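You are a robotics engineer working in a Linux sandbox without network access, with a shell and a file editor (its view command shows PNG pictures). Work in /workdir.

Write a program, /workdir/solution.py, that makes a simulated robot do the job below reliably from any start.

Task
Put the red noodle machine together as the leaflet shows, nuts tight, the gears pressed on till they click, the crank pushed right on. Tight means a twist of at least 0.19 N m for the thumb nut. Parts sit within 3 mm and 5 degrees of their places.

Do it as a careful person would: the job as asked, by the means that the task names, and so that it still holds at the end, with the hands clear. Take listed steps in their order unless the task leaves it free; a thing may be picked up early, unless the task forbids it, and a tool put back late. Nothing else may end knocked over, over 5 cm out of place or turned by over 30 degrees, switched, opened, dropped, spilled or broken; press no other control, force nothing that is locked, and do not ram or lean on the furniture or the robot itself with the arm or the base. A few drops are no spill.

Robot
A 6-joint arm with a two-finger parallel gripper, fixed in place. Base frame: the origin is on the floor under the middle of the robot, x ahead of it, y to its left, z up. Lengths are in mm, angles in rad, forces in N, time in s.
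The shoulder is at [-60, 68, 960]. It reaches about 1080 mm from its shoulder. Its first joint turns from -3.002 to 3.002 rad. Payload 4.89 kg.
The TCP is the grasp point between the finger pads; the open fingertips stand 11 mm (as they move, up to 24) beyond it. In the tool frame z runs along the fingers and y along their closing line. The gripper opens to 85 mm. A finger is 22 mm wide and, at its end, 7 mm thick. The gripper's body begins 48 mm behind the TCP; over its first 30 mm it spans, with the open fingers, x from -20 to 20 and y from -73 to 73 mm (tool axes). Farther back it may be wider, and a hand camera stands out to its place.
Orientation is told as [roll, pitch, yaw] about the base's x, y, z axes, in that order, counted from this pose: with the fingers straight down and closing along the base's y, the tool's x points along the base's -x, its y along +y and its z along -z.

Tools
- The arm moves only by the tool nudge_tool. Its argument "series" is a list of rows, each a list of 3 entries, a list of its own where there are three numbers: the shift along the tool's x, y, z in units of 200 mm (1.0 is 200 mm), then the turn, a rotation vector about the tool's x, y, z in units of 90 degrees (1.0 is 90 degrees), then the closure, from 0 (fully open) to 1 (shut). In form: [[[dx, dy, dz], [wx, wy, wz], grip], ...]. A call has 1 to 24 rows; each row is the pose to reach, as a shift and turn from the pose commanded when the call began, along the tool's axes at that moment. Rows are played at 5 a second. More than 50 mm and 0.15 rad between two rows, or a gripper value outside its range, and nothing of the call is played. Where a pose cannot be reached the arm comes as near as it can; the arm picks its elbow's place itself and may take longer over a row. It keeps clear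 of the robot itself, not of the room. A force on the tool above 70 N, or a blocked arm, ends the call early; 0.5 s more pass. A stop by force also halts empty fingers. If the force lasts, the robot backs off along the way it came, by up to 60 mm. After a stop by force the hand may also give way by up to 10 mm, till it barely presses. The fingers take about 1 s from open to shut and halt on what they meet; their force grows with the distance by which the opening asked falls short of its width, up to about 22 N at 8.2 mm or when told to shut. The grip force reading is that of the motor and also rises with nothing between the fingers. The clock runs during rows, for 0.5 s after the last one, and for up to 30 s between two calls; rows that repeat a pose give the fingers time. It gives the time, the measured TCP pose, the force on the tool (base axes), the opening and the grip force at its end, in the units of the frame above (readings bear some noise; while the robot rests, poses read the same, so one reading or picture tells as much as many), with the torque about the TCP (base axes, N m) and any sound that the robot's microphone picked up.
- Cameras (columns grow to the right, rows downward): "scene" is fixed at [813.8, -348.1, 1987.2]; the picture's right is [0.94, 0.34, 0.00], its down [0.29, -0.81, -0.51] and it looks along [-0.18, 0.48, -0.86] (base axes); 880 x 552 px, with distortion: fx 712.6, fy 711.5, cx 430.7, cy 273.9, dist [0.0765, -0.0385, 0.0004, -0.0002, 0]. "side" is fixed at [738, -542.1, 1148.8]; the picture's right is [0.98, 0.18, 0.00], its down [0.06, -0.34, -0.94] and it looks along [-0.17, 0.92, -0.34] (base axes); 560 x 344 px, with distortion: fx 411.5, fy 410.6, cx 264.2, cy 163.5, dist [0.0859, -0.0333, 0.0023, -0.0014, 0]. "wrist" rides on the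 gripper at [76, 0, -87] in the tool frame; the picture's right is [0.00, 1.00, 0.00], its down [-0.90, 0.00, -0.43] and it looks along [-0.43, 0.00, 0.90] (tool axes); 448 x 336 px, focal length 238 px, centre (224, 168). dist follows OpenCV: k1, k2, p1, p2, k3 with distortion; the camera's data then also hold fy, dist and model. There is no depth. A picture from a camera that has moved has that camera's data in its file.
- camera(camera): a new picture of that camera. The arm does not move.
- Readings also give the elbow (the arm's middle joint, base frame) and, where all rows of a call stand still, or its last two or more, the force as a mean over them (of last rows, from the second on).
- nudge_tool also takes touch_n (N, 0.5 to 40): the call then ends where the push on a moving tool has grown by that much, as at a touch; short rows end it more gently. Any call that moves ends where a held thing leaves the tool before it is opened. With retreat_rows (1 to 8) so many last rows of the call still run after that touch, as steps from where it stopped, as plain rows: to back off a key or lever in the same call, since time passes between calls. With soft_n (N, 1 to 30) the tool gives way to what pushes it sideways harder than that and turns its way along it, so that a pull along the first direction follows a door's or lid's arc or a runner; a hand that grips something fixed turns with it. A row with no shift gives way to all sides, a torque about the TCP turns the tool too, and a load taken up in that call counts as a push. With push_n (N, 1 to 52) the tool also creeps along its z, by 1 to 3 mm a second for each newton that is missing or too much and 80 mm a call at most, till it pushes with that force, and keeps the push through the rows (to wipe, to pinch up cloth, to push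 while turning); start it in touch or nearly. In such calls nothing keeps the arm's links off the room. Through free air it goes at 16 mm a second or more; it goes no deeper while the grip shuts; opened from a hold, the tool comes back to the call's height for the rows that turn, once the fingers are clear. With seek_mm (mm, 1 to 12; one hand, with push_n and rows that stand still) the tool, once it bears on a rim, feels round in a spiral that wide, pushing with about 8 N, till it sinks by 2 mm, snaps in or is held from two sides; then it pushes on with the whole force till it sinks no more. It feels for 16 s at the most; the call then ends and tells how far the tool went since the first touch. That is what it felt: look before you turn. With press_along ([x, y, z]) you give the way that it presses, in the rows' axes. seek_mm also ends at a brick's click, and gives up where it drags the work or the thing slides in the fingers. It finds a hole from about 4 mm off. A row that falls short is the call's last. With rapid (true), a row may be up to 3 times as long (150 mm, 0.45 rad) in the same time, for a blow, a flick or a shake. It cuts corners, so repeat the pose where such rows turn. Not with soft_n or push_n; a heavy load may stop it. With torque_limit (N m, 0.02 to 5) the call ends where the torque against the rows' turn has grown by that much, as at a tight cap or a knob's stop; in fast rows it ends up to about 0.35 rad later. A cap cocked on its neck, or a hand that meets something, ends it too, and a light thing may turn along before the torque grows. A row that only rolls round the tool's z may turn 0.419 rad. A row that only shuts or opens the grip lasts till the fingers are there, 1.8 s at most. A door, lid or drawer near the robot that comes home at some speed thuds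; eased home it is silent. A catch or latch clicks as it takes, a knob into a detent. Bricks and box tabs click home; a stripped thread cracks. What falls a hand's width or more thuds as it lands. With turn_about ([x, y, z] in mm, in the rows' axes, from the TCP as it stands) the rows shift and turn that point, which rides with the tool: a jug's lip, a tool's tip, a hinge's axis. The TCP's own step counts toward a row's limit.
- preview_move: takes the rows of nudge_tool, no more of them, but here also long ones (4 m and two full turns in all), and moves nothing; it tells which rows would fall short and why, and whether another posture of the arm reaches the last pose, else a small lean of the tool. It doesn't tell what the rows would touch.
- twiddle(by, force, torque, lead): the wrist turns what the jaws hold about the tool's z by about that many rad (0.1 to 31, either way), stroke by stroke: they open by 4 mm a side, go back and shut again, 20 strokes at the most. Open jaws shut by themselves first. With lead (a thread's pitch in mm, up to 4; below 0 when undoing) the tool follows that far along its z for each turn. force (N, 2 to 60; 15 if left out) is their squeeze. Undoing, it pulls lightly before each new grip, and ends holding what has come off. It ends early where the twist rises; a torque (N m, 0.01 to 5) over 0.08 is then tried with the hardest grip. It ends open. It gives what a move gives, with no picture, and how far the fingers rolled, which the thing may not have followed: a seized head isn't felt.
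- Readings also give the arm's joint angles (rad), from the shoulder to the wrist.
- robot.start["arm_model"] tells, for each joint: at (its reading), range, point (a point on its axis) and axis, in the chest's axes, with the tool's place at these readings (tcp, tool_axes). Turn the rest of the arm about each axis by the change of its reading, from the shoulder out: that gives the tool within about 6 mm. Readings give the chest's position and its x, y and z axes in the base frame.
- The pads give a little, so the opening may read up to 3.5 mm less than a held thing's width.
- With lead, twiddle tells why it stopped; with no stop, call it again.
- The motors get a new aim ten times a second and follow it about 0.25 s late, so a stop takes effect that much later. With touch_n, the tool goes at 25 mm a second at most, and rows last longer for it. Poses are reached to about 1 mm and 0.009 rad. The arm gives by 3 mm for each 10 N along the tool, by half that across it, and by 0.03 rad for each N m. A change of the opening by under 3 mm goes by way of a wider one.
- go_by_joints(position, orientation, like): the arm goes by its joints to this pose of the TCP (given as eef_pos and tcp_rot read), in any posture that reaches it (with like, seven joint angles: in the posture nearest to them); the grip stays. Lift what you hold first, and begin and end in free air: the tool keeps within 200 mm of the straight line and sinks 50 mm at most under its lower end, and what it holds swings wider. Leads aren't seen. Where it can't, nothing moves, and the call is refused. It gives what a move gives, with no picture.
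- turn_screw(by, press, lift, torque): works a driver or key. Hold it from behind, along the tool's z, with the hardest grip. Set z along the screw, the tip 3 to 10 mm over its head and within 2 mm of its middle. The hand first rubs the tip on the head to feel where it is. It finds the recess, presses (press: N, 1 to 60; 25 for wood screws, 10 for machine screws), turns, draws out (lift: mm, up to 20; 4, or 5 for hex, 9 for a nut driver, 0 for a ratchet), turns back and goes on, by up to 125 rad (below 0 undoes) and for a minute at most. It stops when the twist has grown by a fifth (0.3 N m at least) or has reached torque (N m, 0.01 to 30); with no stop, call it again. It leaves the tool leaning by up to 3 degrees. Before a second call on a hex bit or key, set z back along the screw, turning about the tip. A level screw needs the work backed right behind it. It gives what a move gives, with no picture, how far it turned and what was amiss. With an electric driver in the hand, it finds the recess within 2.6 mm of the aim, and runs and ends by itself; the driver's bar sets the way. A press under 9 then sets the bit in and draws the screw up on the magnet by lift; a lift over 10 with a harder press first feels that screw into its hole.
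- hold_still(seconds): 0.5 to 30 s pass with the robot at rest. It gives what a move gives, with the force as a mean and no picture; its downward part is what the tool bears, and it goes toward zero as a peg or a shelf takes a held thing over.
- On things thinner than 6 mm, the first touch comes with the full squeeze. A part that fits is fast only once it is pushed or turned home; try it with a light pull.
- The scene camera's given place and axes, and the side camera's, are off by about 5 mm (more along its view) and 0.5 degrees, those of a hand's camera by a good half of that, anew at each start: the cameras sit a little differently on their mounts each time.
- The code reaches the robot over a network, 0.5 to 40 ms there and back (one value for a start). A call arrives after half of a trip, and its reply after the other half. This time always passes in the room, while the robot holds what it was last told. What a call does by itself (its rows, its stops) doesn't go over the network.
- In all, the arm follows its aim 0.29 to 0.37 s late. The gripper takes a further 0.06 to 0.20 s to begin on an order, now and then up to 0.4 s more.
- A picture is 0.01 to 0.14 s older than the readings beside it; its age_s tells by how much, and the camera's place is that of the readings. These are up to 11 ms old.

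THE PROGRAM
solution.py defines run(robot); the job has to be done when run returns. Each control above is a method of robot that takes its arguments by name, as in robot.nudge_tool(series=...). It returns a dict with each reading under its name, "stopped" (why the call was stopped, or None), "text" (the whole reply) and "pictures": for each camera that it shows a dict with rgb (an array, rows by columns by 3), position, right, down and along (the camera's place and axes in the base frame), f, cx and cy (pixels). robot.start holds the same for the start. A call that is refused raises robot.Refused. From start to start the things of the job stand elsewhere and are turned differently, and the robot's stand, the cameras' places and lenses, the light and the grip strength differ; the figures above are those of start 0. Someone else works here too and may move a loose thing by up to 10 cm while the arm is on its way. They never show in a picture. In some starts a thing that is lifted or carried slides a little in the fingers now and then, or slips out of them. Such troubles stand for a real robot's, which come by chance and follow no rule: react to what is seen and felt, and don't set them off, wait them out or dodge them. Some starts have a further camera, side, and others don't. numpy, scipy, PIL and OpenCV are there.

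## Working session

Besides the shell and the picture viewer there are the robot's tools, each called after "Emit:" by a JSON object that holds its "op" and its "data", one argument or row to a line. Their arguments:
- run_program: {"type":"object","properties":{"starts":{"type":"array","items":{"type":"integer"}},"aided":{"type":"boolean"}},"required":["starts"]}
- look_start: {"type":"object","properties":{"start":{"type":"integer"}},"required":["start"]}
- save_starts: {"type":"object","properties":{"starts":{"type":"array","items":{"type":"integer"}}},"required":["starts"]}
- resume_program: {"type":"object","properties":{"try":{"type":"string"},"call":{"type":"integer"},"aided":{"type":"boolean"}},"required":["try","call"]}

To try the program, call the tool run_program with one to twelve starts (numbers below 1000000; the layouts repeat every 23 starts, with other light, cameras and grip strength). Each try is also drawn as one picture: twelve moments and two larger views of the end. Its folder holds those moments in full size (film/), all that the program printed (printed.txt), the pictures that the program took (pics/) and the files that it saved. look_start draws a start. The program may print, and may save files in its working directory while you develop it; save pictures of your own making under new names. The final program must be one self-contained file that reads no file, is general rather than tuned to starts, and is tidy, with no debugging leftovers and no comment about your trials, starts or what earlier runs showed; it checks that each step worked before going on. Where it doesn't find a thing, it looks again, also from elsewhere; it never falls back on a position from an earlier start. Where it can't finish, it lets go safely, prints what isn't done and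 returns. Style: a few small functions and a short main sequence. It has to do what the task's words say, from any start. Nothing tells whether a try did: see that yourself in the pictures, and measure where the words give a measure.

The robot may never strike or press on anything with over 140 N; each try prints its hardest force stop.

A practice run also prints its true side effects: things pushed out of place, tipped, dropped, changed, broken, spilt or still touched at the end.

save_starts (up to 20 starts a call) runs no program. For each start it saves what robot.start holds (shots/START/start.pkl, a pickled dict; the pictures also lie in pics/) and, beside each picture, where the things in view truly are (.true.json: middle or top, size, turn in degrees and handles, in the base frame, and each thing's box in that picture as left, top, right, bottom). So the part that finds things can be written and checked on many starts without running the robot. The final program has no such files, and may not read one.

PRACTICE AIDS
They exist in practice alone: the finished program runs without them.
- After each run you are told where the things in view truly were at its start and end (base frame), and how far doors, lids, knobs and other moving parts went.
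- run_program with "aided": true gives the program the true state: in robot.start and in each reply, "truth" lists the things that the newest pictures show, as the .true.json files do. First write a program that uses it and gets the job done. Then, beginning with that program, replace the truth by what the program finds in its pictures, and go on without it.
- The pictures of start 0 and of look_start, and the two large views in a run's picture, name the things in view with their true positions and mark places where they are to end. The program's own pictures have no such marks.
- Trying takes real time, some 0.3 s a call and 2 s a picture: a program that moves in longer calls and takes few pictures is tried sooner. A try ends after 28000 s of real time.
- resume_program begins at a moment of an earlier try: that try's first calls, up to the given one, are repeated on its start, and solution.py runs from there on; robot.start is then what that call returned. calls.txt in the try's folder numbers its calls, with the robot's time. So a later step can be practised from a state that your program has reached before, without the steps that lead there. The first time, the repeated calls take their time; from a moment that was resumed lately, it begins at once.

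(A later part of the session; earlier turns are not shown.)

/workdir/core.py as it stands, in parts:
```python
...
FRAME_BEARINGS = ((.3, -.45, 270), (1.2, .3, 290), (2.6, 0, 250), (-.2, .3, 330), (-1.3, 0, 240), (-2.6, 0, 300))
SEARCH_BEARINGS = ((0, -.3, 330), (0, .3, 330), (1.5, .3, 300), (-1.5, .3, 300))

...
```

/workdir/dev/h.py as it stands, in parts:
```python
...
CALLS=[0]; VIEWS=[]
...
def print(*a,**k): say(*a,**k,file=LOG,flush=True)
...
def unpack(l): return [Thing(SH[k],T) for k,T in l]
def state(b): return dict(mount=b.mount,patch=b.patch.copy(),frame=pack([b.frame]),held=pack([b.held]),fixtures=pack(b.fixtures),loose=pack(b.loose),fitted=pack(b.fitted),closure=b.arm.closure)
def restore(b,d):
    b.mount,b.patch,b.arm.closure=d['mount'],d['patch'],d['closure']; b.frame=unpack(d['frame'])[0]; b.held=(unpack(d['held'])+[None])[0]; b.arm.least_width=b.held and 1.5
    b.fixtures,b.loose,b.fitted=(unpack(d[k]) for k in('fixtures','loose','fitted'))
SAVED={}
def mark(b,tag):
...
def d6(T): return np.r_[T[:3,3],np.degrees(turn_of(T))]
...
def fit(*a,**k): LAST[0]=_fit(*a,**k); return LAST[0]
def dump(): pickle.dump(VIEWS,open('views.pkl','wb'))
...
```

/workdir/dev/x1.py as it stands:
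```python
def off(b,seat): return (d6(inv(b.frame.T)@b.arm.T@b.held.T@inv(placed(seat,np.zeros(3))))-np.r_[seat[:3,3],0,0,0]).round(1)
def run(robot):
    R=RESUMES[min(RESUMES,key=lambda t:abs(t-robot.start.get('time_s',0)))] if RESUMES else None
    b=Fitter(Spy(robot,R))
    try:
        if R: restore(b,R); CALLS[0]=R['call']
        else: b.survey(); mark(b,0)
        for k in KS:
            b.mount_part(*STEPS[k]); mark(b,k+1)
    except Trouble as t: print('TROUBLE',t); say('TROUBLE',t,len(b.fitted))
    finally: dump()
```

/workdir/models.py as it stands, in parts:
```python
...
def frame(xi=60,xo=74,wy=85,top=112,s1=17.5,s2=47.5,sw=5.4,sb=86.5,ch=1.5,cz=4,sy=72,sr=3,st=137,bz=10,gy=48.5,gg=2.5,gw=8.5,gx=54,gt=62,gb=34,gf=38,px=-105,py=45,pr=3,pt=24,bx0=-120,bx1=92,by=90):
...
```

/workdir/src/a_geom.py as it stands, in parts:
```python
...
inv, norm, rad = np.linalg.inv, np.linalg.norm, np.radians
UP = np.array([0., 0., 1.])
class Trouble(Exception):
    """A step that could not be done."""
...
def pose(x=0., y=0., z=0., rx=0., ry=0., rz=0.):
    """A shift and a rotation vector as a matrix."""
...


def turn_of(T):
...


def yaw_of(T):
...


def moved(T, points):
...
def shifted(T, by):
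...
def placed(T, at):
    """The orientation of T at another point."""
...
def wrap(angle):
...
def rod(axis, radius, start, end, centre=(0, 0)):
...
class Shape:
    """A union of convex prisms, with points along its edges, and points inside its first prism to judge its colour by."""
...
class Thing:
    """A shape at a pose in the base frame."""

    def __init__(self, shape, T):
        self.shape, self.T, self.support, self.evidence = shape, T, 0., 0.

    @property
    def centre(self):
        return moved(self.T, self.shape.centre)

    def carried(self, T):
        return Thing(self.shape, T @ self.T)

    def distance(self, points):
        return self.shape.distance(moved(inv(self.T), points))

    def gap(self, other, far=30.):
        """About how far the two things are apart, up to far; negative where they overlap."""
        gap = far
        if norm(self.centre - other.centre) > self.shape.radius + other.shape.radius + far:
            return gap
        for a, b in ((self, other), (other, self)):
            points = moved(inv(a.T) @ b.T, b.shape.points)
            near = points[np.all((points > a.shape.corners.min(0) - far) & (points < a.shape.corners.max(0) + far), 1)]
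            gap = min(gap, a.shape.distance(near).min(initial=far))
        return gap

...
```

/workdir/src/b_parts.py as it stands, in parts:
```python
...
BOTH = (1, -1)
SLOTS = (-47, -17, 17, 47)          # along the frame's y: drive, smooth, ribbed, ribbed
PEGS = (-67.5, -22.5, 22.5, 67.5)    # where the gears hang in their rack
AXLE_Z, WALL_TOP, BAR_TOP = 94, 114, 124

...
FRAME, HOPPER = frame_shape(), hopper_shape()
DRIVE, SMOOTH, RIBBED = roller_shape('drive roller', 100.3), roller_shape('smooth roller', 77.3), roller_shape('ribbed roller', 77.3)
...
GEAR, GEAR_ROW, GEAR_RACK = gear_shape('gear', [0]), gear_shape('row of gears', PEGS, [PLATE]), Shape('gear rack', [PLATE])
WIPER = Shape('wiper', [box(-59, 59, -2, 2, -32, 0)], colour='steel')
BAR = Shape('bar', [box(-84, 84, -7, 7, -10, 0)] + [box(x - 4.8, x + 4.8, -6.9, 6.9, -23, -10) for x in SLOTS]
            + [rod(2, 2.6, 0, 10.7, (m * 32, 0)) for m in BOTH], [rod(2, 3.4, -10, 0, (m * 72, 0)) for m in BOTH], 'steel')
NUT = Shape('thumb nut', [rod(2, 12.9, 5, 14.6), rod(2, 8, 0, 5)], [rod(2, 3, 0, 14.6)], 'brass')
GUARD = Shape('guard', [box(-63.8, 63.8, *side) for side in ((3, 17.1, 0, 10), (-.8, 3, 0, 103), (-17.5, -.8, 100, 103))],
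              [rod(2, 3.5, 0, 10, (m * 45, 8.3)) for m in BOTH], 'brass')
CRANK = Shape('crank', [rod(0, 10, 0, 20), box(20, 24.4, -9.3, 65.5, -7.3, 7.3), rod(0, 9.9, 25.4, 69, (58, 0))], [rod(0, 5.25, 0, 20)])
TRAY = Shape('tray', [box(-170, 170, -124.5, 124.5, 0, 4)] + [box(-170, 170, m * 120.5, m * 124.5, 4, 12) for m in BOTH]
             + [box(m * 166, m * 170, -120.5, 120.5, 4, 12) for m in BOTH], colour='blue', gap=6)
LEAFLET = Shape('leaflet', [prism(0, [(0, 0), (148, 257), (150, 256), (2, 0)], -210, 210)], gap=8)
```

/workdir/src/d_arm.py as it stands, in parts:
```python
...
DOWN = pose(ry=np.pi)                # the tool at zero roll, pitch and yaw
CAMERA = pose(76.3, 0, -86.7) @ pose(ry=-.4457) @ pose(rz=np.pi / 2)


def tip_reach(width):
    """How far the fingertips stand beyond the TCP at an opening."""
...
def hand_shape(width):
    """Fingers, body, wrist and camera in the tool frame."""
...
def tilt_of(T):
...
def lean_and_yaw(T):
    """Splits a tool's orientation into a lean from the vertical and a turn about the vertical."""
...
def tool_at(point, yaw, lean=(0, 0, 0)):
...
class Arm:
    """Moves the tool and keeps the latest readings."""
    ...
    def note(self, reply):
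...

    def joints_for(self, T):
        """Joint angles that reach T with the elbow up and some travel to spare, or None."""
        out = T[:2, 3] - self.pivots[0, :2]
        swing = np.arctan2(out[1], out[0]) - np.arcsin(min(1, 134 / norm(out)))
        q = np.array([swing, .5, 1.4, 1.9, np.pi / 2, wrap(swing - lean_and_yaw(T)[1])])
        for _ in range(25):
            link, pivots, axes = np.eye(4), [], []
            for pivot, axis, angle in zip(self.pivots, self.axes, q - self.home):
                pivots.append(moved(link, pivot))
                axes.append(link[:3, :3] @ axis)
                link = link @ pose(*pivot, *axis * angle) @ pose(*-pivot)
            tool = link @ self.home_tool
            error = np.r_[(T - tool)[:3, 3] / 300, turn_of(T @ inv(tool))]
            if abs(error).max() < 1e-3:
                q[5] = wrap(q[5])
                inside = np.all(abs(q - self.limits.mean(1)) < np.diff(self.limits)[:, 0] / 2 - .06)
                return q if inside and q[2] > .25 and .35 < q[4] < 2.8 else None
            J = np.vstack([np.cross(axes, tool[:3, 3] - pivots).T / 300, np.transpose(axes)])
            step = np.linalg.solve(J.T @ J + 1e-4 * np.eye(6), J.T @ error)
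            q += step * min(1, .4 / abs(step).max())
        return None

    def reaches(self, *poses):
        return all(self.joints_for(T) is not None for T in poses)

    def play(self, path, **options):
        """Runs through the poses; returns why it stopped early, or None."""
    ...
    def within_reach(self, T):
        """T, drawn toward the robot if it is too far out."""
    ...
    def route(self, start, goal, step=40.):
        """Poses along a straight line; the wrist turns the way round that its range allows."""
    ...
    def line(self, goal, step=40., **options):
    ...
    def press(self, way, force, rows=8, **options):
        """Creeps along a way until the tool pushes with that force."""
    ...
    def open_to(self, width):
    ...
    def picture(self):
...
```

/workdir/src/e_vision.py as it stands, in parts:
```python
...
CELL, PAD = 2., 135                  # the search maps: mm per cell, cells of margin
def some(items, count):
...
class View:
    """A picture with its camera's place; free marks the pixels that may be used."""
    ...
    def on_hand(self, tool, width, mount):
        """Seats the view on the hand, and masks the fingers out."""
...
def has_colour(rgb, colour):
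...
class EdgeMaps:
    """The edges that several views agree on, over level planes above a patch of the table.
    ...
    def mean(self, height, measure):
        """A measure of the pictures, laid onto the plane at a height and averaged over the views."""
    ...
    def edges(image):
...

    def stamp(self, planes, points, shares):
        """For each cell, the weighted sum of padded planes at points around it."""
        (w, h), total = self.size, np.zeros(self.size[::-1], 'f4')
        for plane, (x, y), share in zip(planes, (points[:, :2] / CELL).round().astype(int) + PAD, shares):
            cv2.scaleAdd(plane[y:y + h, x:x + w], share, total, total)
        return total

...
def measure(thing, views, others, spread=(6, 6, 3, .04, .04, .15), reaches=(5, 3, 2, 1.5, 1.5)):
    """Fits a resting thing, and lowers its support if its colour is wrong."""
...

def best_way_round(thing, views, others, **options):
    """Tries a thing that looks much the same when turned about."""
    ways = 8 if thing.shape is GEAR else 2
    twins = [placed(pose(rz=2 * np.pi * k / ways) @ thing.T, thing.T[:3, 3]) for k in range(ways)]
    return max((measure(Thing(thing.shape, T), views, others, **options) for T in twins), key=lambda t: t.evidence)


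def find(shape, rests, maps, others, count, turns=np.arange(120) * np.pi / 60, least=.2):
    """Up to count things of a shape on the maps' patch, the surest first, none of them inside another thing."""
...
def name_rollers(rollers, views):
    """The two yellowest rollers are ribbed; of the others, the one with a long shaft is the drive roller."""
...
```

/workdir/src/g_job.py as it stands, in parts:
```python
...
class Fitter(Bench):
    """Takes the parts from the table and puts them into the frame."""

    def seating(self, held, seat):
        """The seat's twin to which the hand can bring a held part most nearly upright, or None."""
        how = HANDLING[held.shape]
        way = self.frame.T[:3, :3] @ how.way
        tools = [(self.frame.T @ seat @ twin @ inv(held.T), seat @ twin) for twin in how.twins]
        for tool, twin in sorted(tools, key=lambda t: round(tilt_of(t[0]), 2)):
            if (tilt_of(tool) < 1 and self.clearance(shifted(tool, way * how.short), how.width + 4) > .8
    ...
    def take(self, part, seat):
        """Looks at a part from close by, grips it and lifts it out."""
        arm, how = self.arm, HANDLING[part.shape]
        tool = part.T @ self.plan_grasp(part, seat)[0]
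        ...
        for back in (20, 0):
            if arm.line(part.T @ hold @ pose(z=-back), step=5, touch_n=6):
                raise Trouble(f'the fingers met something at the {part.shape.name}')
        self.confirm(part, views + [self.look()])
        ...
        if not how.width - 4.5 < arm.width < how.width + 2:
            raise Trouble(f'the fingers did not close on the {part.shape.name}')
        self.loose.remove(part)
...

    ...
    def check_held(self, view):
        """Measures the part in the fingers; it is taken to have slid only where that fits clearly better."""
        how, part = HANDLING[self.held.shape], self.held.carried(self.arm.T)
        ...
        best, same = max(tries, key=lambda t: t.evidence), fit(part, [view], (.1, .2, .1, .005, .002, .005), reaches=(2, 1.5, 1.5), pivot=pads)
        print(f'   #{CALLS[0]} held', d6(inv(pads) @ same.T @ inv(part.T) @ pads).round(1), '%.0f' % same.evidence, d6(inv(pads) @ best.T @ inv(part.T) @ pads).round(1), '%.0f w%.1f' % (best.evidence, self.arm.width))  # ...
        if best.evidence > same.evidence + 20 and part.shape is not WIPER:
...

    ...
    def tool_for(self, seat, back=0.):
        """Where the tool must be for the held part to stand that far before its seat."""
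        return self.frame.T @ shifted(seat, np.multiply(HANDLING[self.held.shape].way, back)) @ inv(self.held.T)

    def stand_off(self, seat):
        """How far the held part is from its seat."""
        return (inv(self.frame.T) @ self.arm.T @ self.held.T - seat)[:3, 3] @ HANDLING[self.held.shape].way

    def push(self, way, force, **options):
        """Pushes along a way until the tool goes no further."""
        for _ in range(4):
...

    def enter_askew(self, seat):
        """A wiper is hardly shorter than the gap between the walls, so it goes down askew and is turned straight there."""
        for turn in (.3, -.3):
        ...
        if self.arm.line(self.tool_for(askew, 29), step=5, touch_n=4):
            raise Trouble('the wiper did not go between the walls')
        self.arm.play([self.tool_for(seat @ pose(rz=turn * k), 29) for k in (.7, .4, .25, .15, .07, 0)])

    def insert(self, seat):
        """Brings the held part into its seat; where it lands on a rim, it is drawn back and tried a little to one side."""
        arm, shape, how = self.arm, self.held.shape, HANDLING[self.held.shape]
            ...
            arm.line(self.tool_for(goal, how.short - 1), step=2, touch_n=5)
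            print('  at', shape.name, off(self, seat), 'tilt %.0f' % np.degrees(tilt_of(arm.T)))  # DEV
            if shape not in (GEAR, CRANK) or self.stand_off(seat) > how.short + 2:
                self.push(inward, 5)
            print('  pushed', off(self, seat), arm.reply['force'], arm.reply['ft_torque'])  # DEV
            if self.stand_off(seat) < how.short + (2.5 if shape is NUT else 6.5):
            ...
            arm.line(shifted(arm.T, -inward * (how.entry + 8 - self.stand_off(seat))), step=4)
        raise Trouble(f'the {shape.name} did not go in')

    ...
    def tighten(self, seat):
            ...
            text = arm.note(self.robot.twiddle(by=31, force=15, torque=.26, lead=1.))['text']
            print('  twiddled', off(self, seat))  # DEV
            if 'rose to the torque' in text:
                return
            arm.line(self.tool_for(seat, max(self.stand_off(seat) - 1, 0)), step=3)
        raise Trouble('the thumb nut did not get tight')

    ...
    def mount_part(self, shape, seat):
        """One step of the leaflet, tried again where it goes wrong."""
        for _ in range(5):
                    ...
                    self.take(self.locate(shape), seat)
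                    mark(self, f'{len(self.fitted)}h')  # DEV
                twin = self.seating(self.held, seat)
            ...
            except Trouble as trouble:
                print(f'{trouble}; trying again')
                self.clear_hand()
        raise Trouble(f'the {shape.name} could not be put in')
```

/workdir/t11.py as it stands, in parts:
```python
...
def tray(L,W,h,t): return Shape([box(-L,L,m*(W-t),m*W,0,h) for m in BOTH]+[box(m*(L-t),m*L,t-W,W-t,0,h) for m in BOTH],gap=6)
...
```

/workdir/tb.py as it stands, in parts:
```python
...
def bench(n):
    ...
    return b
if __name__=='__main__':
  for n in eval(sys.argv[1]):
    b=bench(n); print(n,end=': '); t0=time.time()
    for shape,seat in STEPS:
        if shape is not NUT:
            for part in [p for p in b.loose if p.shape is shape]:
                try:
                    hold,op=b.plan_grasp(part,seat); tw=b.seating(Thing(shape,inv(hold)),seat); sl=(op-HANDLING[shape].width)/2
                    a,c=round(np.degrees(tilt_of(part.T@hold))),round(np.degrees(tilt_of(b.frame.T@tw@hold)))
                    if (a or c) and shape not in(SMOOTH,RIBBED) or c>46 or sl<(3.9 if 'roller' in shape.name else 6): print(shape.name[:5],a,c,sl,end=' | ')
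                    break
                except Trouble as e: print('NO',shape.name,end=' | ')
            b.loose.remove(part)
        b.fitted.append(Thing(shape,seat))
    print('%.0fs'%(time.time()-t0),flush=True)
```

```bash
cd /workdir && rm -rf src_old2 && cp -r src src_old2 && git init -q . 2>/dev/null; mv src/d_arm.py src/c_arm.py && rm src/c_handling.py && cat > src/d_handling.py <<'E'
# ---------------------------------------------------------------- how each part lies, is held and goes in

# hold: the tool's pose in the part's frame.  width: the part's width between the pads.  cost: how awkward that is.
Grip = namedtuple('Grip', 'cost hold width')

# rests: how the part may lie, the likeliest way first.  spins: turns of a grip about the part that serve as well.
# twins: turns of its seat that serve as well.  way: the side of the frame that it comes from.
# entry: how far from its seat it first meets the machine.  short: how far from its seat the fingers may leave it.
Handling = namedtuple('Handling', 'rests grips spins twins way entry short')


def spins(axis, step):
    return [pose(**{axis: a}) for a in rad(np.arange(0, 360, step))]


ENDS, ROUND, ONLY, ALONG = spins('rz', 180), spins('rx', 10), [pose()], (0, 15, -15, 30, -30)


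def grips(at, width, bite, offsets=(0,), pitches=range(-40, 41, 10)):
    """Ways to pinch a part along the y of a place on it, with the fingertips reaching beyond that place by bite."""
    tool = DOWN @ pose(z=bite - tip_reach(width))
    return [Grip(abs(pitch) + abs(offset) / 100, at @ pose(offset, ry=pitch) @ end @ tool, width)
            for offset, pitch, end in itertools.product(offsets, rad(pitches), ENDS)]


ROLLER = Handling([pose(z=24)], grips(pose(), 28.2, 6, ALONG), ROUND, spins('rx', 5), UP, 34, 0)
HANDLING = {
    WIPER: Handling([pose(z=38)], grips(pose(z=-7), 4, 7, ALONG), ONLY, ENDS, UP, 23, 0),
    DRIVE: ROLLER, SMOOTH: ROLLER, RIBBED: ROLLER,
    BAR: Handling([pose(z=27), pose(z=11, rx=np.pi / 2)],
                  grips(pose(z=-4), 14, 4, (0, 14, -14, 52, -52)) + grips(pose(z=13, rz=np.pi / 2), 69.2, 4, pitches=(82, -82)),
                  ONLY, ENDS, UP, 24, 0),
    NUT: Handling([pose(z=4)], grips(pose(z=11), 25.8, 5), spins('rz', 15), spins('rz', 30), UP, 14, 5.5),
    GEAR: Handling([pose(z=25)], grips(pose(17), 18, 6), ROUND, ROUND, (-1, 0, 0), 16, 4),
    GUARD: Handling([pose(z=4)], grips(pose(0, -7.25, 101.5), 20.5, 3, ALONG), ONLY, ONLY, UP, 17, 6),
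    HOPPER: Handling([pose(z=4)], grips(pose(z=38), 47.6, 10, ALONG), ONLY, ENDS, UP, 12, 0),
    CRANK: Handling([pose(z=14), pose(z=14, rx=np.pi)], grips(pose(7.5), 20, 5, (0, -2.5, -5)), ROUND, ROUND, (1, 0, 0), 22, 10),
}
FREE_STANDING = (BAR, NUT, GUARD, HOPPER, CRANK)

# The leaflet's steps: each part with its seat in the frame.
STEPS = ([(WIPER, pose(0, y, 78.6)) for y in (-47, 47)]
         + [(shape, pose(0, y, AXLE_Z)) for shape, y in zip((DRIVE, SMOOTH, RIBBED, RIBBED), SLOTS)]
         + [(BAR, pose(m * 67, 0, BAR_TOP, rz=np.pi / 2)) for m in BOTH]
         + [(NUT, pose(m * 67, n * 72, BAR_TOP)) for m in BOTH for n in BOTH]
         + [(GEAR, pose(-80.1, y, AXLE_Z, rz=np.pi)) for y in SLOTS]
         + [(GUARD, pose(-101.7, 0, 14, rz=np.pi / 2)), (HOPPER, pose(0, -32, 115)), (CRANK, pose(80.3, -47, AXLE_Z, rx=-np.pi / 2))])


E
python3 - <<'E'
import re
p='/workdir/src/c_arm.py'; s=open(p).read()
old=s[s.index("    def joints_for(self, T):"):s.index("    def reaches(self, *poses):")]
new='''    def links(self, q):
        """The tool's pose, and a point on each joint's axis with its direction, at these joint angles."""
        link, pivots, axes = np.eye(4), [], []
        for pivot, axis, angle in zip(self.pivots, self.axes, q - self.home):
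            pivots.append(moved(link, pivot))
            axes.append(link[:3, :3] @ axis)
            turn = pose(0, 0, 0, *axis * angle)
            turn[:3, 3] = pivot - moved(turn, pivot)
            link = link @ turn
        return link @ self.home_tool, np.array(pivots), np.array(axes)

    def joints_for(self, T):
        """Joint angles that reach T with the elbow up and some travel to spare, or None."""
        out = T[:2, 3] - self.pivots[0, :2]
        swing = np.arctan2(out[1], out[0]) - np.arcsin(min(1, 134 / norm(out)))
        q = np.array([swing, .5, 1.4, 1.9, np.pi / 2, wrap(swing - lean_and_yaw(T)[1])])
        for _ in range(20):
            tool, pivots, axes = self.links(q)
            error = np.r_[(T - tool)[:3, 3] / 300, turn_of(T @ inv(tool))]
            if abs(error).max() < 1e-3:
                q[5] = wrap(q[5])
                inside = np.all(abs(q - self.limits.mean(1)) < np.diff(self.limits)[:, 0] / 2 - .06)
                return q if inside and q[2] > .25 and .35 < q[4] < 2.8 else None
            J = np.vstack([np.cross(axes, tool[:3, 3] - pivots).T / 300, axes.T])
            step = np.linalg.solve(J.T @ J + 1e-4 * np.eye(6), J.T @ error)
            q += step * min(1, .4 / abs(step).max())
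        return None

    def wrist_joints(self, T):
        """The housings of the wrist's joints, which come low where the tool leans far."""
        q = self.joints_for(T) if tilt_of(T) > .9 else None
        return [] if q is None else [Thing(HOUSING, pose(*at)) for at in (*self.links(q)[1][3:5], moved(T, (0, 0, -242)))]

'''
s=s.replace(old,new)
s=s.replace("CAMERA = pose(76.3, 0, -86.7) @ pose(ry=-.4457) @ pose(rz=np.pi / 2)\n","CAMERA = pose(76.3, 0, -86.7) @ pose(ry=-.4457) @ pose(rz=np.pi / 2)\nHOUSING = Shape('wrist joint', [rod(2, 65, -65, 65)], gap=10)\n")
open(p,'w').write(s)

p='/workdir/src/a_geom.py'; s=open(p).read()
s=s.replace('''    def carried(self, T):''','''    @property
    def bottom(self):
        return moved(self.T, self.shape.corners)[:, 2].min()

    def carried(self, T):''')
s=s.replace("def gap(self, other, far=30.):","def gap(self, other, far):")
open(p,'w').write(s)

p='/workdir/src/e_vision.py'; s=open(p).read()
s=s.replace('''def best_way_round(''','''def settle(part, views, others, table):
    """Measures a part from close by; it is taken to lie level, on a tray or beside it, unless a lean fits clearly better."""
    reaches = (8, 5, 3, 2, 1.5)
    free = measure(part, views, others, (4, 4, 2, .02, .02, .03), reaches)
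    free.evidence = .92 * free.evidence - 3
    tries = [free]
    for rest, floor in itertools.product(HANDLING[part.shape].rests, (table, table - TRAY_FLOOR)):
        up = part.T[:3, :3] @ rest[2, :3]
        if up[2] > .9:
            level = placed(pose(0, 0, 0, *np.cross(up, UP)) @ part.T, np.r_[part.T[:2, 3], floor + rest[2, 3]])
            tries.append(measure(Thing(part.shape, level), views, others, (4, 4, .1, .001, .001, .03), reaches))
    return max(tries, key=lambda t: t.evidence)


def best_way_round(''')
s=s.replace('''    def stamp(self, planes''','''    def room(self):
        """For each cell, how far it is to anything but plain table or tray."""
        busy = cv2.GaussianBlur(self.mean(2, lambda image: abs(self.edges(image))), (0, 0), 1.5)
        seen = self.mean(2, lambda image: 1)
        plain = np.pad(((busy < .2 * seen) & (seen > .4))[1:-1, 1:-1], 1)
        return cv2.distanceTransform(plain.astype('u1'), cv2.DIST_L2, 3) * CELL

    def stamp(self, planes''')
open(p,'w').write(s)

p='/workdir/src/b_parts.py'; s=open(p).read()
s=s.replace("AXLE_Z, WALL_TOP, BAR_TOP = 94, 114, 124","AXLE_Z, WALL_TOP, BAR_TOP, TRAY_FLOOR = 94, 114, 124, 4")
open(p,'w').write(s)
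E
cat > src/f_bench.py <<'E'
# ---------------------------------------------------------------- the table and what is on it

TABLE = 740.
HALF_TURN = np.arange(60) * np.pi / 60
FRAME_BEARINGS = ((.3, -.45, 270), (1.2, .3, 290), (2.6, 0, 250), (-.2, .3, 330), (-1.3, 0, 240), (-2.6, 0, 300))
SEARCH_BEARINGS = ((0, -.3, 330), (0, .3, 330), (1.5, .3, 300), (-1.5, .3, 300))


class Bench:
    """What the robot knows of its table, and the looks and moves that rest on that."""

    def __init__(self, robot):
        self.robot, self.arm, self.mount = robot, Arm(robot), np.eye(4)
        self.frame = self.patch = self.held = self.last_seen = None      # held: in the tool's frame
        self.fixtures, self.loose, self.fitted = [], [], []       # fitted: in the machine frame's own

    @property
    def table(self):
        return self.patch[2, 3]

    @property
    def machine(self):
        return [self.frame] + [part.carried(self.frame.T) for part in self.fitted] if self.frame else []

    @property
    def things(self):
        return self.machine + self.loose + self.fixtures

    def around(self, thing=None):
        """What may hide a thing or stand in its place."""
        load = [self.held.carried(self.arm.T)] if self.held else []
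        return [t for t in self.things + load if t is not thing and t.shape is not TRAY]

    def is_clear(self, tool, width, margin, load=None, but=None, height=0):
        """Whether the hand, and a load in it, would keep a margin from the things on the table, and a height above it."""
        movers = [Thing(hand_shape(round(width)), tool)] + ([load.carried(tool)] if load else []) + self.arm.wrist_joints(tool)
        return (min(m.bottom for m in movers) > self.table + max(margin, height)
                and all(m.gap(t, margin) >= margin for t in self.things if t is not but for m in movers))

    def travel(self, goal):
        """Goes up, across and down to a pose, as low as the things on the way allow."""
        arm = self.arm
        least = 70 * (norm((goal - arm.T)[:2, 3]) > 120)
        for height in max(arm.T[2, 3], goal[2, 3]) + np.arange(0, 400, 25):
            a, b = (arm.within_reach(shifted(T, UP * (height - T[2, 3]))) for T in (arm.T, goal))
            across = arm.route(a, b)
            if all(self.is_clear(T, arm.width, 18, self.held, height=least) for T in across):
                break
        if arm.play(arm.route(arm.T, a) + across + arm.route(b, goal)):
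            raise Trouble('the arm was stopped on its way')

    def approach(self, goal):
        if norm((goal - self.arm.T)[:3, 3]) < 25 and norm(turn_of(inv(goal) @ self.arm.T)) < .3:
            self.arm.line(goal)
        else:
            self.travel(goal)

    def look(self):
        self.arm.rest()
        return View(self.arm.picture()).on_hand(self.arm.T, self.arm.width, self.mount)

    def look_from(self, tool):
        """A picture from a pose, or from as far above it as the open hand needs."""
        for lift in range(0, 300, 15):
            raised = self.arm.within_reach(shifted(tool, UP * lift))
            if self.is_clear(raised, 85, 10, self.held):
                break
        self.travel(raised)
        if not self.held and self.arm.closure:
            self.arm.open_to(85)
        return self.look()

    def look_round(self, centre, bearings):
        """Pictures of a point from several sides, leans and distances."""
        views, out = [], np.arctan2(centre[1], centre[0])
        for yaw, pitch, distance in bearings:
            tool = pose(rz=out + yaw) @ pose(ry=pitch) @ DOWN
            views.append(self.look_from(placed(tool, centre - moved(tool @ CAMERA, (0, -.12 * distance, distance)))))
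        return views

    def sweep(self, shift=0):
        """Pictures of the whole patch, there and back."""
        stations = [(m * s, y + shift, m) for y, m in ((90, -1), (-150, 1)) for s in np.linspace(-460, 460, 7)]
        return [self.look_from(self.patch @ pose(x, y, 300, rx=-.15) @ pose(rz=np.pi * (m < 0)) @ DOWN) for x, y, m in stations]

    def table_maps(self, views):
        return EdgeMaps(views, self.patch @ pose(0, -50), (660, 400))

    def maps_round(self, point):
        centre = np.r_[point[:2], self.table]
        return EdgeMaps(self.look_round(centre, SEARCH_BEARINGS), placed(self.patch, centre), (170, 170))

    # ------------------------------------------------------------ finding things

    def find_trays(self):
        """Lays the working patch over the two trays that the fixed camera shows; its y points to the robot's side."""
        view = View(self.robot.camera(camera='scene')['pictures']['scene'])
        maps = EdgeMaps([view], pose(650, 0, TABLE), (650, 1200))
        blue = (maps.mean(8, lambda image: has_colour(image, 'blue')) > .02).astype('u1')
        blue = cv2.morphologyEx(cv2.morphologyEx(blue, cv2.MORPH_OPEN, np.ones((3, 3))), cv2.MORPH_CLOSE, np.ones((23, 23)))
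        blobs = []
        for outline in cv2.findContours(blue, cv2.RETR_EXTERNAL, cv2.CHAIN_APPROX_SIMPLE)[0]:
            (middle, (w, h), _), area = cv2.minAreaRect(outline), cv2.contourArea(cv2.convexHull(outline))
            if area * CELL ** 2 > 25000:
                blobs.append((area * (area / (w * h)) ** 3, moved(maps.corner, np.r_[middle, 0] * CELL)))
        if len(blobs) < 2:
            return False
        a, b = sorted((at for _, at in sorted(blobs, key=lambda blob: blob[0])[-2:]), key=lambda at: at[1])
        self.patch = pose(*(a + b) / 2, rz=np.arctan2(*(b - a)[1::-1]))
        return True

    def calibrate(self, views):
        """Fits the frame's place and the hand camera's true seat together."""
        for _ in range(2):
            self.frame = fit(best_way_round(self.frame, views, []), views, (2, 2, 1, .003, .003, .02), reaches=(5, 4, 3, 2, 1.5, 1.5),
                             mount_spread=(2, 2, 3, .005, .005, .005))
        self.mount, self.patch[2, 3] = inv(views[0].nominal) @ views[0].T, self.frame.T[2, 3]

    def survey(self):
        """Finds the frame, the fixtures and the loose parts."""
        if not self.find_trays():
            raise Trouble('the trays were not found')
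        views = self.sweep()
        self.frame, = find(FRAME, [pose()], self.table_maps(views), [], 1, least=.1)
        behind = EdgeMaps(views, self.patch @ pose(0, -280), (400, 150))
        self.fixtures = find(LEAFLET, [pose()], behind, self.machine, 1, np.pi + rad(np.arange(-21, 22, 3)))
        self.calibrate(views + self.look_round(self.frame.centre, FRAME_BEARINGS))
        maps = self.table_maps(views)
        self.fixtures += find(TRAY, [pose()], maps, self.machine, 2, HALF_TURN)
        for row in find(GEAR_ROW, [pose(z=25)], maps, self.around(), 1, HALF_TURN, least=.12):
            self.fixtures.append(Thing(GEAR_RACK, row.T))
            self.loose += [Thing(GEAR, row.T @ pose(y=y)) for y in PEGS]
        self.loose += name_rollers(find(SMOOTH, ROLLER.rests, maps, self.around(), 4), views)
        for shape, count in ((GUARD, 1), (CRANK, 1), (HOPPER, 1), (NUT, 4), (WIPER, 2), (BAR, 2)):
            self.loose += find(shape, HANDLING[shape].rests, maps, self.around(), count)

    def locate(self, shape):
        """The loose parts of a shape; if there is none, it is looked for where one was last, then all over the table."""
        for shift in ([None] if self.last_seen is not None else []) + [0, 50]:
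            if not any(t.shape is shape for t in self.loose):
                maps = self.maps_round(self.last_seen) if shift is None else self.table_maps(self.sweep(shift))
                self.loose += find(shape, HANDLING[shape].rests, maps, self.around(), 1, least=.3)
        parts = [t for t in self.loose if t.shape is shape]
        if not parts:
            raise Trouble(f'no {shape.name} was found')
        return parts

    def confirm(self, part, views):
        """Measures a part anew; one that the last view does not show in its place is given up as missing."""
        seen = settle(part, views, self.around(part), self.table)
        last = fit(seen, views[-1:], (3, 3, .1, .001, .001, .03), self.around(part), reaches=(6, 4, 2, 1.5))
        print('   confirm', part.shape.name, (seen.centre - part.centre).round(1), 'z %.1f' % (seen.T - self.patch)[2, 3], '%.2f %.2f' % (seen.support, last.support), (last.centre - seen.centre).round(1))  # DEV
        if seen.support < .2 or last.support < .17 or norm(last.centre - seen.centre) > 3:
            self.loose.remove(part)
            self.last_seen = part.centre
            raise Trouble(f'the {part.shape.name} is not where it was')
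        part.T = seen.T

    def follow_frame(self, view):
        """Where a view does not show the frame in its place, it is found anew; tells whether the hand went off for that."""
        seen = fit(self.frame, [view], (2, 2, .1, .001, .001, .02), self.around(self.frame))
        print('      frame', d6(inv(self.frame.T) @ seen.T)[[0, 1, 5]].round(1), '%.2f' % seen.support)  # DEV
        if seen.support > .25 and norm(seen.centre - self.frame.centre) < 1.6 and norm(turn_of(inv(self.frame.T) @ seen.T)) < .012:
            return False
        maps = self.maps_round(self.frame.centre)
        tries = [measure(self.frame, maps.views, self.around(self.frame))] + find(FRAME, [pose()], maps, [], 1, least=0)
        self.frame = fit(max(tries, key=lambda t: t.evidence), maps.views, (2, 2, .1, .001, .001, .02), self.around(self.frame))
        print('  FRAME anew', d6(inv(seen.T) @ self.frame.T).round(1), '%.2f' % self.frame.support)  # DEV
        return True


E
cat > src/g_plan.py <<'E'
# ---------------------------------------------------------------- choosing grasps and places

Goal = namedtuple('Goal', 'poses way short')                  # where a part is to go, and from which side, in the base frame
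Grasp = namedtuple('Grasp', 'cost hold width opening')
SLACKS = ((0, 7, 1.8), (.25, 4, 1.2), (.8, 2.5, .3))          # cost, a finger's gap to the part, and to other things


def leaving(part, tool):
    """The tool's way out with a part: a gear first comes off its peg."""
    free = shifted(tool, part.T[:3, 0] * 26 * (part.shape is GEAR))
    return free, shifted(free, UP * 35)


class Planner(Bench):
    """Works out where the hand has room and reach."""

    def seat_goal(self, shape, seat):
        how = HANDLING[shape]
        return Goal([self.frame.T @ seat @ twin for twin in how.twins], self.frame.T[:3, :3] @ how.way, how.short)

    def placing(self, hold, width, goal):
        """The pose of a goal to which the hand can bring a part most nearly upright, or None."""
        for T in sorted(goal.poses, key=lambda T: round(tilt_of(T @ hold), 2)):
            tool = shifted(T @ hold, goal.way * goal.short)
            if tilt_of(tool) > max(1, tilt_of(hold) + .1):
                break
            path = tool, tool @ pose(z=-50), shifted(tool, goal.way * 60)
            if all(self.is_clear(at, width + 4, .8) for at in path) and self.arm.reaches(*path):
                return T
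        return None

    def fitting_slack(self, part, tool, width):
        """The cost and the opening with which the fingers can go round a part and take it out, or None."""
        free, lifted = leaving(part, tool)
        if self.arm.reaches(tool, tool @ pose(z=-45), lifted):
            for cost, slack, margin in SLACKS:
                if all(self.is_clear(T, width + 2 * slack, margin) for T in (tool, tool @ pose(z=-12), tool @ pose(z=-30))):
                    load = part.carried(inv(tool)) if part.shape is GEAR else None
                    return (cost, width + 2 * slack) if self.is_clear(lifted, width, 1) and self.is_clear(free, width, .3, load, part) else None
        return None

    def plan_grasp(self, part, goal=None):
        """The least awkward grasp that suits both the part's place and a goal, or None."""
        how, best, unsuited = HANDLING[part.shape], None, set()
        options = [(grip.cost + tilt_of(part.T @ spin @ grip.hold), k, spin @ grip.hold) for k, grip in enumerate(how.grips) for spin in how.spins]
        for cost, k, hold in sorted(options, key=lambda option: option[0]):
            if best and cost > best.cost:
                break
            width = how.grips[k].width
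            slack = k not in unsuited and tilt_of(part.T @ hold) < .8 and self.fitting_slack(part, part.T @ hold, width)
            if slack and (not best or cost + slack[0] < best.cost):
                if goal and self.placing(hold, width, goal) is None:
                    unsuited.add(k)
                else:
                    best = Grasp(cost + slack[0], hold, width, slack[1])
        return best

    def free_spots(self, shape, maps):
        """For each way round, the pose on bare table or tray where a part has most room, near the robot and off the machine."""
        room, spots = np.pad(maps.room(), PAD), []
        y, x = np.mgrid[0:maps.size[1]:5, 0:maps.size[0]:5].reshape(2, -1)
        at = moved(maps.corner, np.c_[x, y, 0 * x] * CELL)
        merit = np.minimum(norm((at - self.frame.centre)[:, :2], axis=1), 260) - abs(norm(at[:, :2], axis=1) - 600) / 2
        for rest, turn in itertools.product(HANDLING[shape].rests, spins('rz', 30)):
            outline = (moved(turn @ rest, some(shape.points, 80))[:, :2] / CELL).round().astype(int) + PAD
            space = room[y[:, None] + outline[:, 1], x[:, None] + outline[:, 0]].min(1)
            score = np.where(space > 8, merit + 6 * np.minimum(space, 35), -np.inf)
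            k = score.argmax()
            on_tray = any(t.shape is TRAY and t.distance(at[k:k + 1] + 2 * UP) < 0 for t in self.fixtures)
            if space[k] > 8:
                spots.append((score[k], placed(maps.corner, at[k] - UP * TRAY_FLOOR * (not on_tray)) @ turn @ rest))
        return [T for _, T in sorted(spots, key=lambda spot: -spot[0])]

    def plan_supposing(self, mover, T, part, goal):
        """The grasp for a part that there would be if the mover, which may be that part, stood at T."""
        real, mover.T = mover.T, T
        grasp = self.plan_grasp(part, goal)
        mover.T = real
        return grasp

    def plan_move(self, part, goal, maps):
        """A thing and a spot for it that make a part fit to be taken to its goal: the part itself, or what is in its way."""
        def distance(thing):
            return min(norm(thing.centre - part.centre), norm(thing.centre - goal.poses[0][:3, 3]))
        for mover in [t for t in sorted(self.loose, key=distance) if t.shape in FREE_STANDING][:4]:
            helps = mover is part or self.plan_supposing(mover, shifted(mover.T, UP * 2000), part, goal)
            if helps and self.plan_grasp(mover):
                for spot in self.free_spots(mover.shape, maps):
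                    if self.plan_grasp(mover, Goal([spot], UP, 0)) and self.plan_supposing(mover, spot, part, goal):
                        return mover, Goal([spot], UP, 0)
        raise Trouble(f'there is no way to grip the {part.shape.name}')


E
rm src/g_job.py; cat > src/h_job.py <<'E'
# ---------------------------------------------------------------- taking parts and putting them in

ASIDES = ((0, 0), (1.3, 0), (-1.3, 0), (0, 1.2), (0, -1.2), (2.6, 0), (-2.6, 0))
PUSHED_ON = {GEAR: 16.1, CRANK: 24.4}        # how far the face to push on is from the part's origin


class Fitter(Planner):
    """Takes the parts from the table and puts them into the frame."""
    grasp = source = None                    # how the held part was gripped, and the tool's pose where it came free

    @property
    def pads(self):
        """The middle of the grip, in the tool's frame."""
        return pose(z=tip_reach(self.grasp.width) - 5)

    # ------------------------------------------------------------ picking up and setting down

    def choose_grasp(self, part, goal):
        self.grasp = self.plan_grasp(part, goal)
        if not self.grasp:
            raise Trouble(f'the {part.shape.name} cannot be gripped as it lies')
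        return part.T @ self.grasp.hold

    def take(self, part, goal):
        """Looks at a part from close by, grips it and lifts it out."""
        arm, tool = self.arm, self.choose_grasp(part, goal)
        views = [self.look_from(tool @ pose(-50, 30, -110)), self.look_from(tool @ pose(z=-55))]
        self.confirm(part, views)
        tool = self.choose_grasp(part, goal)
        print('  take', part.shape.name, 'tilt %.0f cost %.2f' % (np.degrees(tilt_of(tool)), self.grasp.cost), self.grasp[2:])  # DEV
        arm.open_to(self.grasp.opening)
        self.approach(tool @ pose(z=-45))
        for back in (20, 0):
            if arm.line(tool @ pose(z=-back), step=5, touch_n=6):
                raise Trouble(f'the fingers met something at the {part.shape.name}')
        self.confirm(part, views + [self.look()])
        self.grip(part)
        self.source, lifted = leaving(part, arm.T)
        arm.play(arm.route(arm.T, self.source, 5) + arm.route(self.source, lifted, 7))
        self.check_held(self.look())

    def grip(self, part):
        """Shuts the fingers on a part, which centres it between them."""
        arm, width = self.arm, self.grasp.width
        arm.open_to(0)
        if not width - 4.5 < arm.width < width + 2:
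            raise Trouble(f'the fingers did not close on the {part.shape.name}')
        self.loose.remove(part)
        self.held, arm.least_width = part.carried(inv(arm.T)), max(1.5, width - 7)
        self.held.T[1, 3] -= (self.held.T @ self.grasp.hold @ self.pads)[1, 3]

    def check_held(self, view):
        """Measures the part in the fingers; it is taken to have slid only where that fits clearly better."""
        part, pads = self.held.carried(self.arm.T), self.arm.T @ self.pads
        slides = [pose(x, 0, z, ry=pitch) for x in (-4, -2, 0, 2, 4) for z in (0, 3) for pitch in (-.06, 0, .06)]
        tries = [fit(part.carried(pads @ slide @ inv(pads)), [view], (1, .2, .5, .005, .02, .005), reaches=(4, 2.5, 1.5), pivot=pads) for slide in slides]
        best, same = max(tries, key=lambda t: t.evidence), fit(part, [view], (.1, .2, .1, .005, .002, .005), reaches=(2, 1.5, 1.5), pivot=pads)
        print(f'   #{CALLS[0]} held', d6(inv(pads) @ same.T @ inv(part.T) @ pads).round(1), '%.0f' % same.evidence, d6(inv(pads) @ best.T @ inv(part.T) @ pads).round(1), '%.0f w%.1f' % (best.evidence, self.arm.width))  # DEV
        if best.evidence > same.evidence + 20 and part.shape is not WIPER:
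            same = best
        self.held = same.carried(inv(self.arm.T))

    def push(self, way, force):
        """Pushes along a way until the tool goes no further."""
        for _ in range(6):
            before = self.arm.T
            self.arm.press(way, force)
            if (self.arm.T - before)[:3, 3] @ way < .7:
                break

    def release(self):
        self.arm.open_to(self.grasp.width + 5)
        self.held = None
        self.arm.line(self.arm.T @ pose(z=-50), step=12)

    def set_down(self, spot):
        """Lowers the held part onto a spot until it stands, and lets go."""
        self.travel(shifted(spot, UP * 35) @ inv(self.held.T))
        self.check_held(self.look())
        self.arm.line(shifted(spot, UP * 2) @ inv(self.held.T), step=3, touch_n=4)
        self.push(-UP, 3)
        part = self.held.carried(self.arm.T)
        self.release()
        self.loose.append(part)

    def fetch(self, shape, seat):
        """Takes the handiest part of a shape; first moves it, or what is in its way, if it could not go to its seat else."""
        for _ in range(3):
            goal = self.seat_goal(shape, seat)
            plans = [(self.plan_grasp(part, goal), part) for part in self.locate(shape)]
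            grasp, part = min(plans, key=lambda plan: plan[0].cost if plan[0] else np.inf)
            if grasp:
                return self.take(part, goal)
            mover, spot = self.plan_move(part, goal, self.table_maps(self.sweep()))
            print('  MOVE', mover.shape.name, d6(mover.T).round(), d6(spot.poses[0]).round())  # DEV
            self.take(mover, spot)
            self.set_down(spot.poses[0])
        raise Trouble(f'the {shape.name} could not be taken')

    # ------------------------------------------------------------ putting in

    def tool_for(self, seat, back=0.):
        """Where the tool must be for the held part to stand that far before its seat."""
        return self.frame.T @ shifted(seat, np.multiply(HANDLING[self.held.shape].way, back)) @ inv(self.held.T)

    def stand_off(self, seat):
        """How far the held part is from its seat."""
        return (inv(self.frame.T) @ self.arm.T @ self.held.T - seat)[:3, 3] @ HANDLING[self.held.shape].way

    def bring(self, seat, back):
        """Carries the held part to a distance before its seat, and looks at it and at the frame there."""
        self.travel(self.tool_for(seat, back))
        view = self.look()
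        self.check_held(view)
        if self.follow_frame(view):
            self.travel(self.tool_for(seat, back))

    def enter_askew(self, seat):
        """A wiper is hardly shorter than the gap between the walls, so it goes down askew and is turned straight there."""
        for turn in (.3, -.3):
            askew = seat @ pose(rz=turn)
            if self.arm.reaches(self.tool_for(askew, 26), self.tool_for(askew, 80)):
                break
        self.bring(askew, 80)
        if self.arm.line(self.tool_for(askew, 29), step=5, touch_n=4):
            raise Trouble('the wiper did not go between the walls')
        self.arm.play([self.tool_for(seat @ pose(rz=turn * k), 29) for k in (.7, .4, .25, .15, .07, 0)])

    def insert(self, seat):
        """Brings the held part into its seat; where it lands on a rim, it is drawn back and tried a little to one side."""
        arm, shape, how = self.arm, self.held.shape, HANDLING[self.held.shape]
        goal = self.seat_goal(shape, seat)
        twin = self.placing(inv(self.held.T), self.grasp.width, goal)
        if twin is None:
            twin = self.placing(self.grasp.hold, self.grasp.width, goal)
        if twin is None:
            raise Trouble(f'the hand has no room to put the {shape.name} in')
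        seat, arm.heard = inv(self.frame.T) @ twin, ''
        if shape is WIPER:
            self.enter_askew(seat)
        else:
            self.bring(seat, how.entry + 45)
            arm.line(self.tool_for(seat, how.entry + 10), step=5, touch_n=4)
        for a, b in ASIDES:
            self.check_held(self.look())
            aim, inward = shifted(seat, (a, b, 0) if how.way[2] else (0, a, b)), -self.frame.T[:3, :3] @ how.way
            for back in (6, 3):
                arm.line(self.tool_for(aim, how.entry + back), step=3)
            touched = arm.line(self.tool_for(aim, how.short - 1), step=2, touch_n=5)
            print('  at', shape.name, off(self, seat), 'tilt %.0f' % np.degrees(tilt_of(arm.T)))  # DEV
            if self.stand_off(seat) > how.short + 1 or not how.short:
                self.push(inward, 8)
            print('  pushed', off(self, seat), arm.reply['force'], arm.reply['ft_torque'])  # DEV
            if self.stand_off(seat) < how.short + 4.5:
                return
            arm.line(shifted(arm.T, -inward * (how.entry + 8 - self.stand_off(seat))), step=4)
        raise Trouble(f'the {shape.name} did not go in')

    def tighten(self, seat):
        """Turns the nut down its stud, from straight above, until the twist says that it is tight."""
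        arm, stud = self.arm, (self.frame.T @ seat)[:3, 3]
        tool = tool_at(stud + UP * (6.5 + tip_reach(26)), np.arctan2(stud[1], stud[0]))
        arm.open_to(38)
        self.approach(shifted(tool, UP * 35))
        for _ in range(6):
            tool = tool_at(tool[:3, 3], lean_and_yaw(arm.T)[1])
            if arm.line(tool, step=4, touch_n=6):
                break
            text = arm.note(self.robot.twiddle(by=31, force=15, torque=.26, lead=1.))['text']
            print('  twiddled', ((arm.T - tool)[:3, 3]).round(1))  # DEV
            if 'rose to the torque' in text:
                arm.line(shifted(arm.T, UP * 45), step=12)
                return
            if arm.width < 34:
                arm.open_to(38)
        raise Trouble('the thumb nut did not get tight')

    def press_home(self, shape, seat):
        """Pushes a gear along its shaft till it clicks, or the crank to its stop, with the shut fingertips."""
        arm, outward = self.arm, self.frame.T[:3, :3] @ HANDLING[shape].way
        home = moved(self.frame.T @ seat, (PUSHED_ON[shape], 0, 0)) + outward * 11 + UP * (tip_reach(0) - 6)
        tools = [tool_at(home, yaw_of(self.frame.T) + turn) for turn in (0, np.pi)]
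        tool = min(tools, key=lambda T: norm(turn_of(inv(T) @ arm.T)) + 9 * (not arm.reaches(T, shifted(T, UP * 50 + outward * 20))))
        arm.open_to(0)
        self.approach(shifted(tool, UP * 45 + outward * 20))
        arm.line(shifted(tool, outward * 20), step=5, touch_n=5)
        arm.line(shifted(tool, -outward * 2), step=2, touch_n=4)
        for force in (4, 8, 14, 18):
            arm.press(-outward, force, rows=10)
            print('  home', force, ((arm.T - tool)[:3, 3] @ self.frame.T[:3, :3]).round(1), (arm.reply['force'] @ self.frame.T[:3, :3]).round(1), arm.heard)  # DEV
            if 'snap' in arm.heard:
                break
        left = (arm.T - tool)[:3, 3] @ outward
        arm.line(shifted(arm.T, outward * 10), step=4)
        arm.line(shifted(arm.T, UP * 50), step=12)
        if left > 2.5 if shape is CRANK else 'snap' not in arm.heard:
            raise Trouble(f'the {shape.name} did not go home')

    def is_seated(self, shape, seat):
        """Whether the part is seen in its seat, from where the hand is or else from several sides."""
        def seen(views, twins):
            parts = [Thing(shape, self.frame.T @ seat @ twin) for twin in twins]
            fits = [(fit(part, views, (1.5, 1.5, 1.5, .02, .02, .02), self.around()), part) for part in parts]
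            best, part = max(fits, key=lambda pair: pair[0].evidence)
            print('  inspect', len(views), ((best.centre - part.centre) @ self.frame.T[:3, :3]).round(1), '%.2f' % best.support)  # DEV
            return best.support > .3 and norm(best.centre - part.centre) < 3
        if seen([self.look()], ONLY):
            return True
        views = self.look_round((self.frame.T @ seat)[:3, 3], SEAT_BEARINGS)
        self.follow_frame(views[-1])
        return seen(views, ROUND if shape is CRANK else ONLY)

    # ------------------------------------------------------------ a whole step

    def back_off(self):
        """After trouble: gives up what has slipped away, and takes the hand out of the work."""
        arm = self.arm
        if self.held and not arm.least_width:
            self.held, self.last_seen = None, arm.T[:3, 3]
        if self.held:
            arm.line(shifted(arm.T, UP * 40), step=5, touch_n=15)
        else:
            arm.open_to(arm.width + 8)
            arm.line(arm.T @ pose(z=-50), step=12)

    def mount_part(self, shape, seat):
        """One step of the leaflet, tried again where it goes wrong."""
        inserted = False
        for _ in range(6):
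            try:
                if self.held and self.held.shape is not shape:
                    self.put_back()
                if not inserted:
                    if not self.held:
                        self.fetch(shape, seat)
                        mark(self, f'{len(self.fitted)}h')  # DEV
                    self.insert(seat)
                    self.release()
                    inserted = True
                if shape is NUT:
                    self.tighten(seat)
                if shape in PUSHED_ON:
                    self.press_home(shape, seat)
                if self.is_seated(shape, seat):
                    self.fitted.append(Thing(shape, seat))
                    return
                inserted, self.last_seen = False, self.frame.centre
                raise Trouble(f'the {shape.name} is not in its seat')
            except Trouble as trouble:
                print(f'{trouble}; trying again')
                self.back_off()
        raise Trouble(f'the {shape.name} could not be put in')

    def put_back(self):
        """Sets the held part down where it came from."""
        self.set_down(self.source @ self.held.T)

    def stand_clear(self):
        """Lets go safely of what is still held, and lifts the hand away."""
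        if self.held:
            self.put_back()
        self.arm.line(self.arm.within_reach(shifted(self.arm.T, UP * 120)), step=20, touch_n=15)


E
python3 - <<'E'
p='/workdir/src/f_bench.py'; s=open(p).read()
s=s.replace("SEARCH_BEARINGS =","SEAT_BEARINGS = ((0, .3, 220), (1.6, .3, 220), (-1.6, .3, 220), (0, -.4, 220))\nSEARCH_BEARINGS =")
open(p,'w').write(s)
p='/workdir/src/h_job.py'; s=open(p).read()
s=s.replace("touched = arm.line(","arm.line(")
open(p,'w').write(s)
p='/workdir/dev/h.py'; s=open(p).read()
s=s.replace("closure=b.arm.closure)","closure=b.arm.closure,grasp=b.grasp and tuple(b.grasp),source=b.source)")
s=s.replace("    b.fixtures,b.loose,b.fitted=","    b.grasp,b.source=d.get('grasp') and Grasp(*d['grasp']),d.get('source')\n    b.fixtures,b.loose,b.fitted=")
open(p,'w').write(s)
p='/workdir/dev/x1.py'; s=open(p).read()
s=s.replace("    finally: dump()","    finally: dump()\n    b.stand_clear()")
open(p,'w').write(s)
p='/workdir/tb.py'; s=open(p).read()
s=s[:s.index("if __name__")]+'''if __name__=='__main__':
  for n in eval(sys.argv[1]):
    b=bench(n); print(n,end=': '); t0=time.time()
    for shape,seat in STEPS:
        if shape is not NUT:
            goal=b.seat_goal(shape,seat)
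            g,part=min([(b.plan_grasp(p,goal),p) for p in b.loose if p.shape is shape],key=lambda x:x[0].cost if x[0] else 99)
            if g:
                tw=b.placing(g.hold,g.width,goal); sl=(g.opening-g.width)/2
                a,c=round(np.degrees(tilt_of(part.T@g.hold))),round(np.degrees(tilt_of(tw@g.hold)))
                if (a or c>(46 if shape in(SMOOTH,RIBBED) else 20 if shape is GEAR else 0)) or sl<3.9: print(shape.name[:5],a,c,round(sl,1),end=' | ')
            else: print('NO',shape.name,'(pick %s)'%bool(b.plan_grasp(part)),end=' | ')
            b.loose.remove(part)
        b.fitted.append(Thing(shape,seat))
    print('%.0fs'%(time.time()-t0),flush=True)
'''
open(p,'w').write(s)
E
python3 build.py; (timeout 560 python3 tb.py "range(0,23,2)" > o1.txt 2>&1 &  timeout 560 python3 tb.py "range(1,23,2)" > o2.txt 2>&1; wait); sleep 3; cat o1.txt o2.txt
```

```text
0: smoot 10 45 7.0 | bar 20 20 7.0 | crank 0 30 7.0 | 2s
2: smoot 10 45 7.0 | gear 10 20 7.0 | NO guard (pick True) | hoppe 10 10 7.0 | crank 20 30 7.0 | 3s
4: drive 0 0 2.5 | smoot 10 45 7.0 | bar 10 10 7.0 | gear 10 20 7.0 | NO guard (pick True) | crank 20 30 7.0 | 5s
6: smoot 10 45 7.0 | bar 10 10 7.0 | gear 10 20 7.0 | NO guard (pick True) | crank 20 30 7.0 | 2s
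8: smoot 10 45 7.0 | gear 10 20 7.0 | NO guard (pick True) | NO crank (pick True) | 5s
10: drive 0 0 2.5 | smoot 10 45 7.0 | crank 10 30 7.0 | 4s
12: drive 0 0 2.5 | smoot 10 45 7.0 | crank 0 30 7.0 | 4s
14: smoot 10 45 7.0 | crank 0 30 7.0 | 2s
16: drive 0 0 2.5 | NO smooth roller (pick True) | NO ribbed roller (pick True) | NO ribbed roller (pick True) | crank 20 30 7.0 | 28s
18: smoot 10 45 7.0 | crank 0 30 7.0 | 2s
20: drive 0 0 2.5 | smoot 10 45 7.0 | gear 0 50 7.0 | NO hopper (pick False) | crank 0 30 7.0 | 5s
22: smoot 10 45 7.0 | NO guard (pick True) | hoppe 10 10 7.0 | crank 0 30 7.0 | 3s
1: smoot 10 45 7.0 | bar 30 30 7.0 | crank 0 30 7.0 | 3s
3: smoot 10 45 7.0 | NO ribbed roller (pick True) | NO guard (pick True) | hoppe 10 10 7.0 | crank 10 30 7.0 | 9s
5: smoot 10 45 7.0 | crank 0 30 7.0 | 2s
7: drive 0 0 2.5 | smoot 10 45 7.0 | crank 0 30 7.0 | 4s
9: wiper 10 10 7.0 | smoot 10 45 7.0 | hoppe 40 40 7.0 | crank 0 30 7.0 | 2s
11: smoot 10 45 7.0 | gear 22 10 2.5 | NO gear (pick False) | NO gear (pick False) | NO gear (pick False) | crank 0 30 7.0 | 14s
13: drive 0 0 2.5 | smoot 10 45 7.0 | crank 10 30 7.0 | 4s
15: drive 0 0 2.5 | smoot 10 45 7.0 | crank 10 30 7.0 | 4s
17: NO smooth roller (pick True) | NO ribbed roller (pick True) | NO ribbed roller (pick True) | gear 10 0 7.0 | gear 20 22 2.5 | NO guard (pick True) | NO crank (pick True) | 31s
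19: drive 0 0 2.5 | smoot 10 45 7.0 | NO gear (pick True) | NO guard (pick True) | crank 20 30 7.0 | 6s
21: smoot 10 45 7.0 | NO gear (pick True) | hoppe 20 20 7.0 | crank 0 30 7.0 | 3s
```

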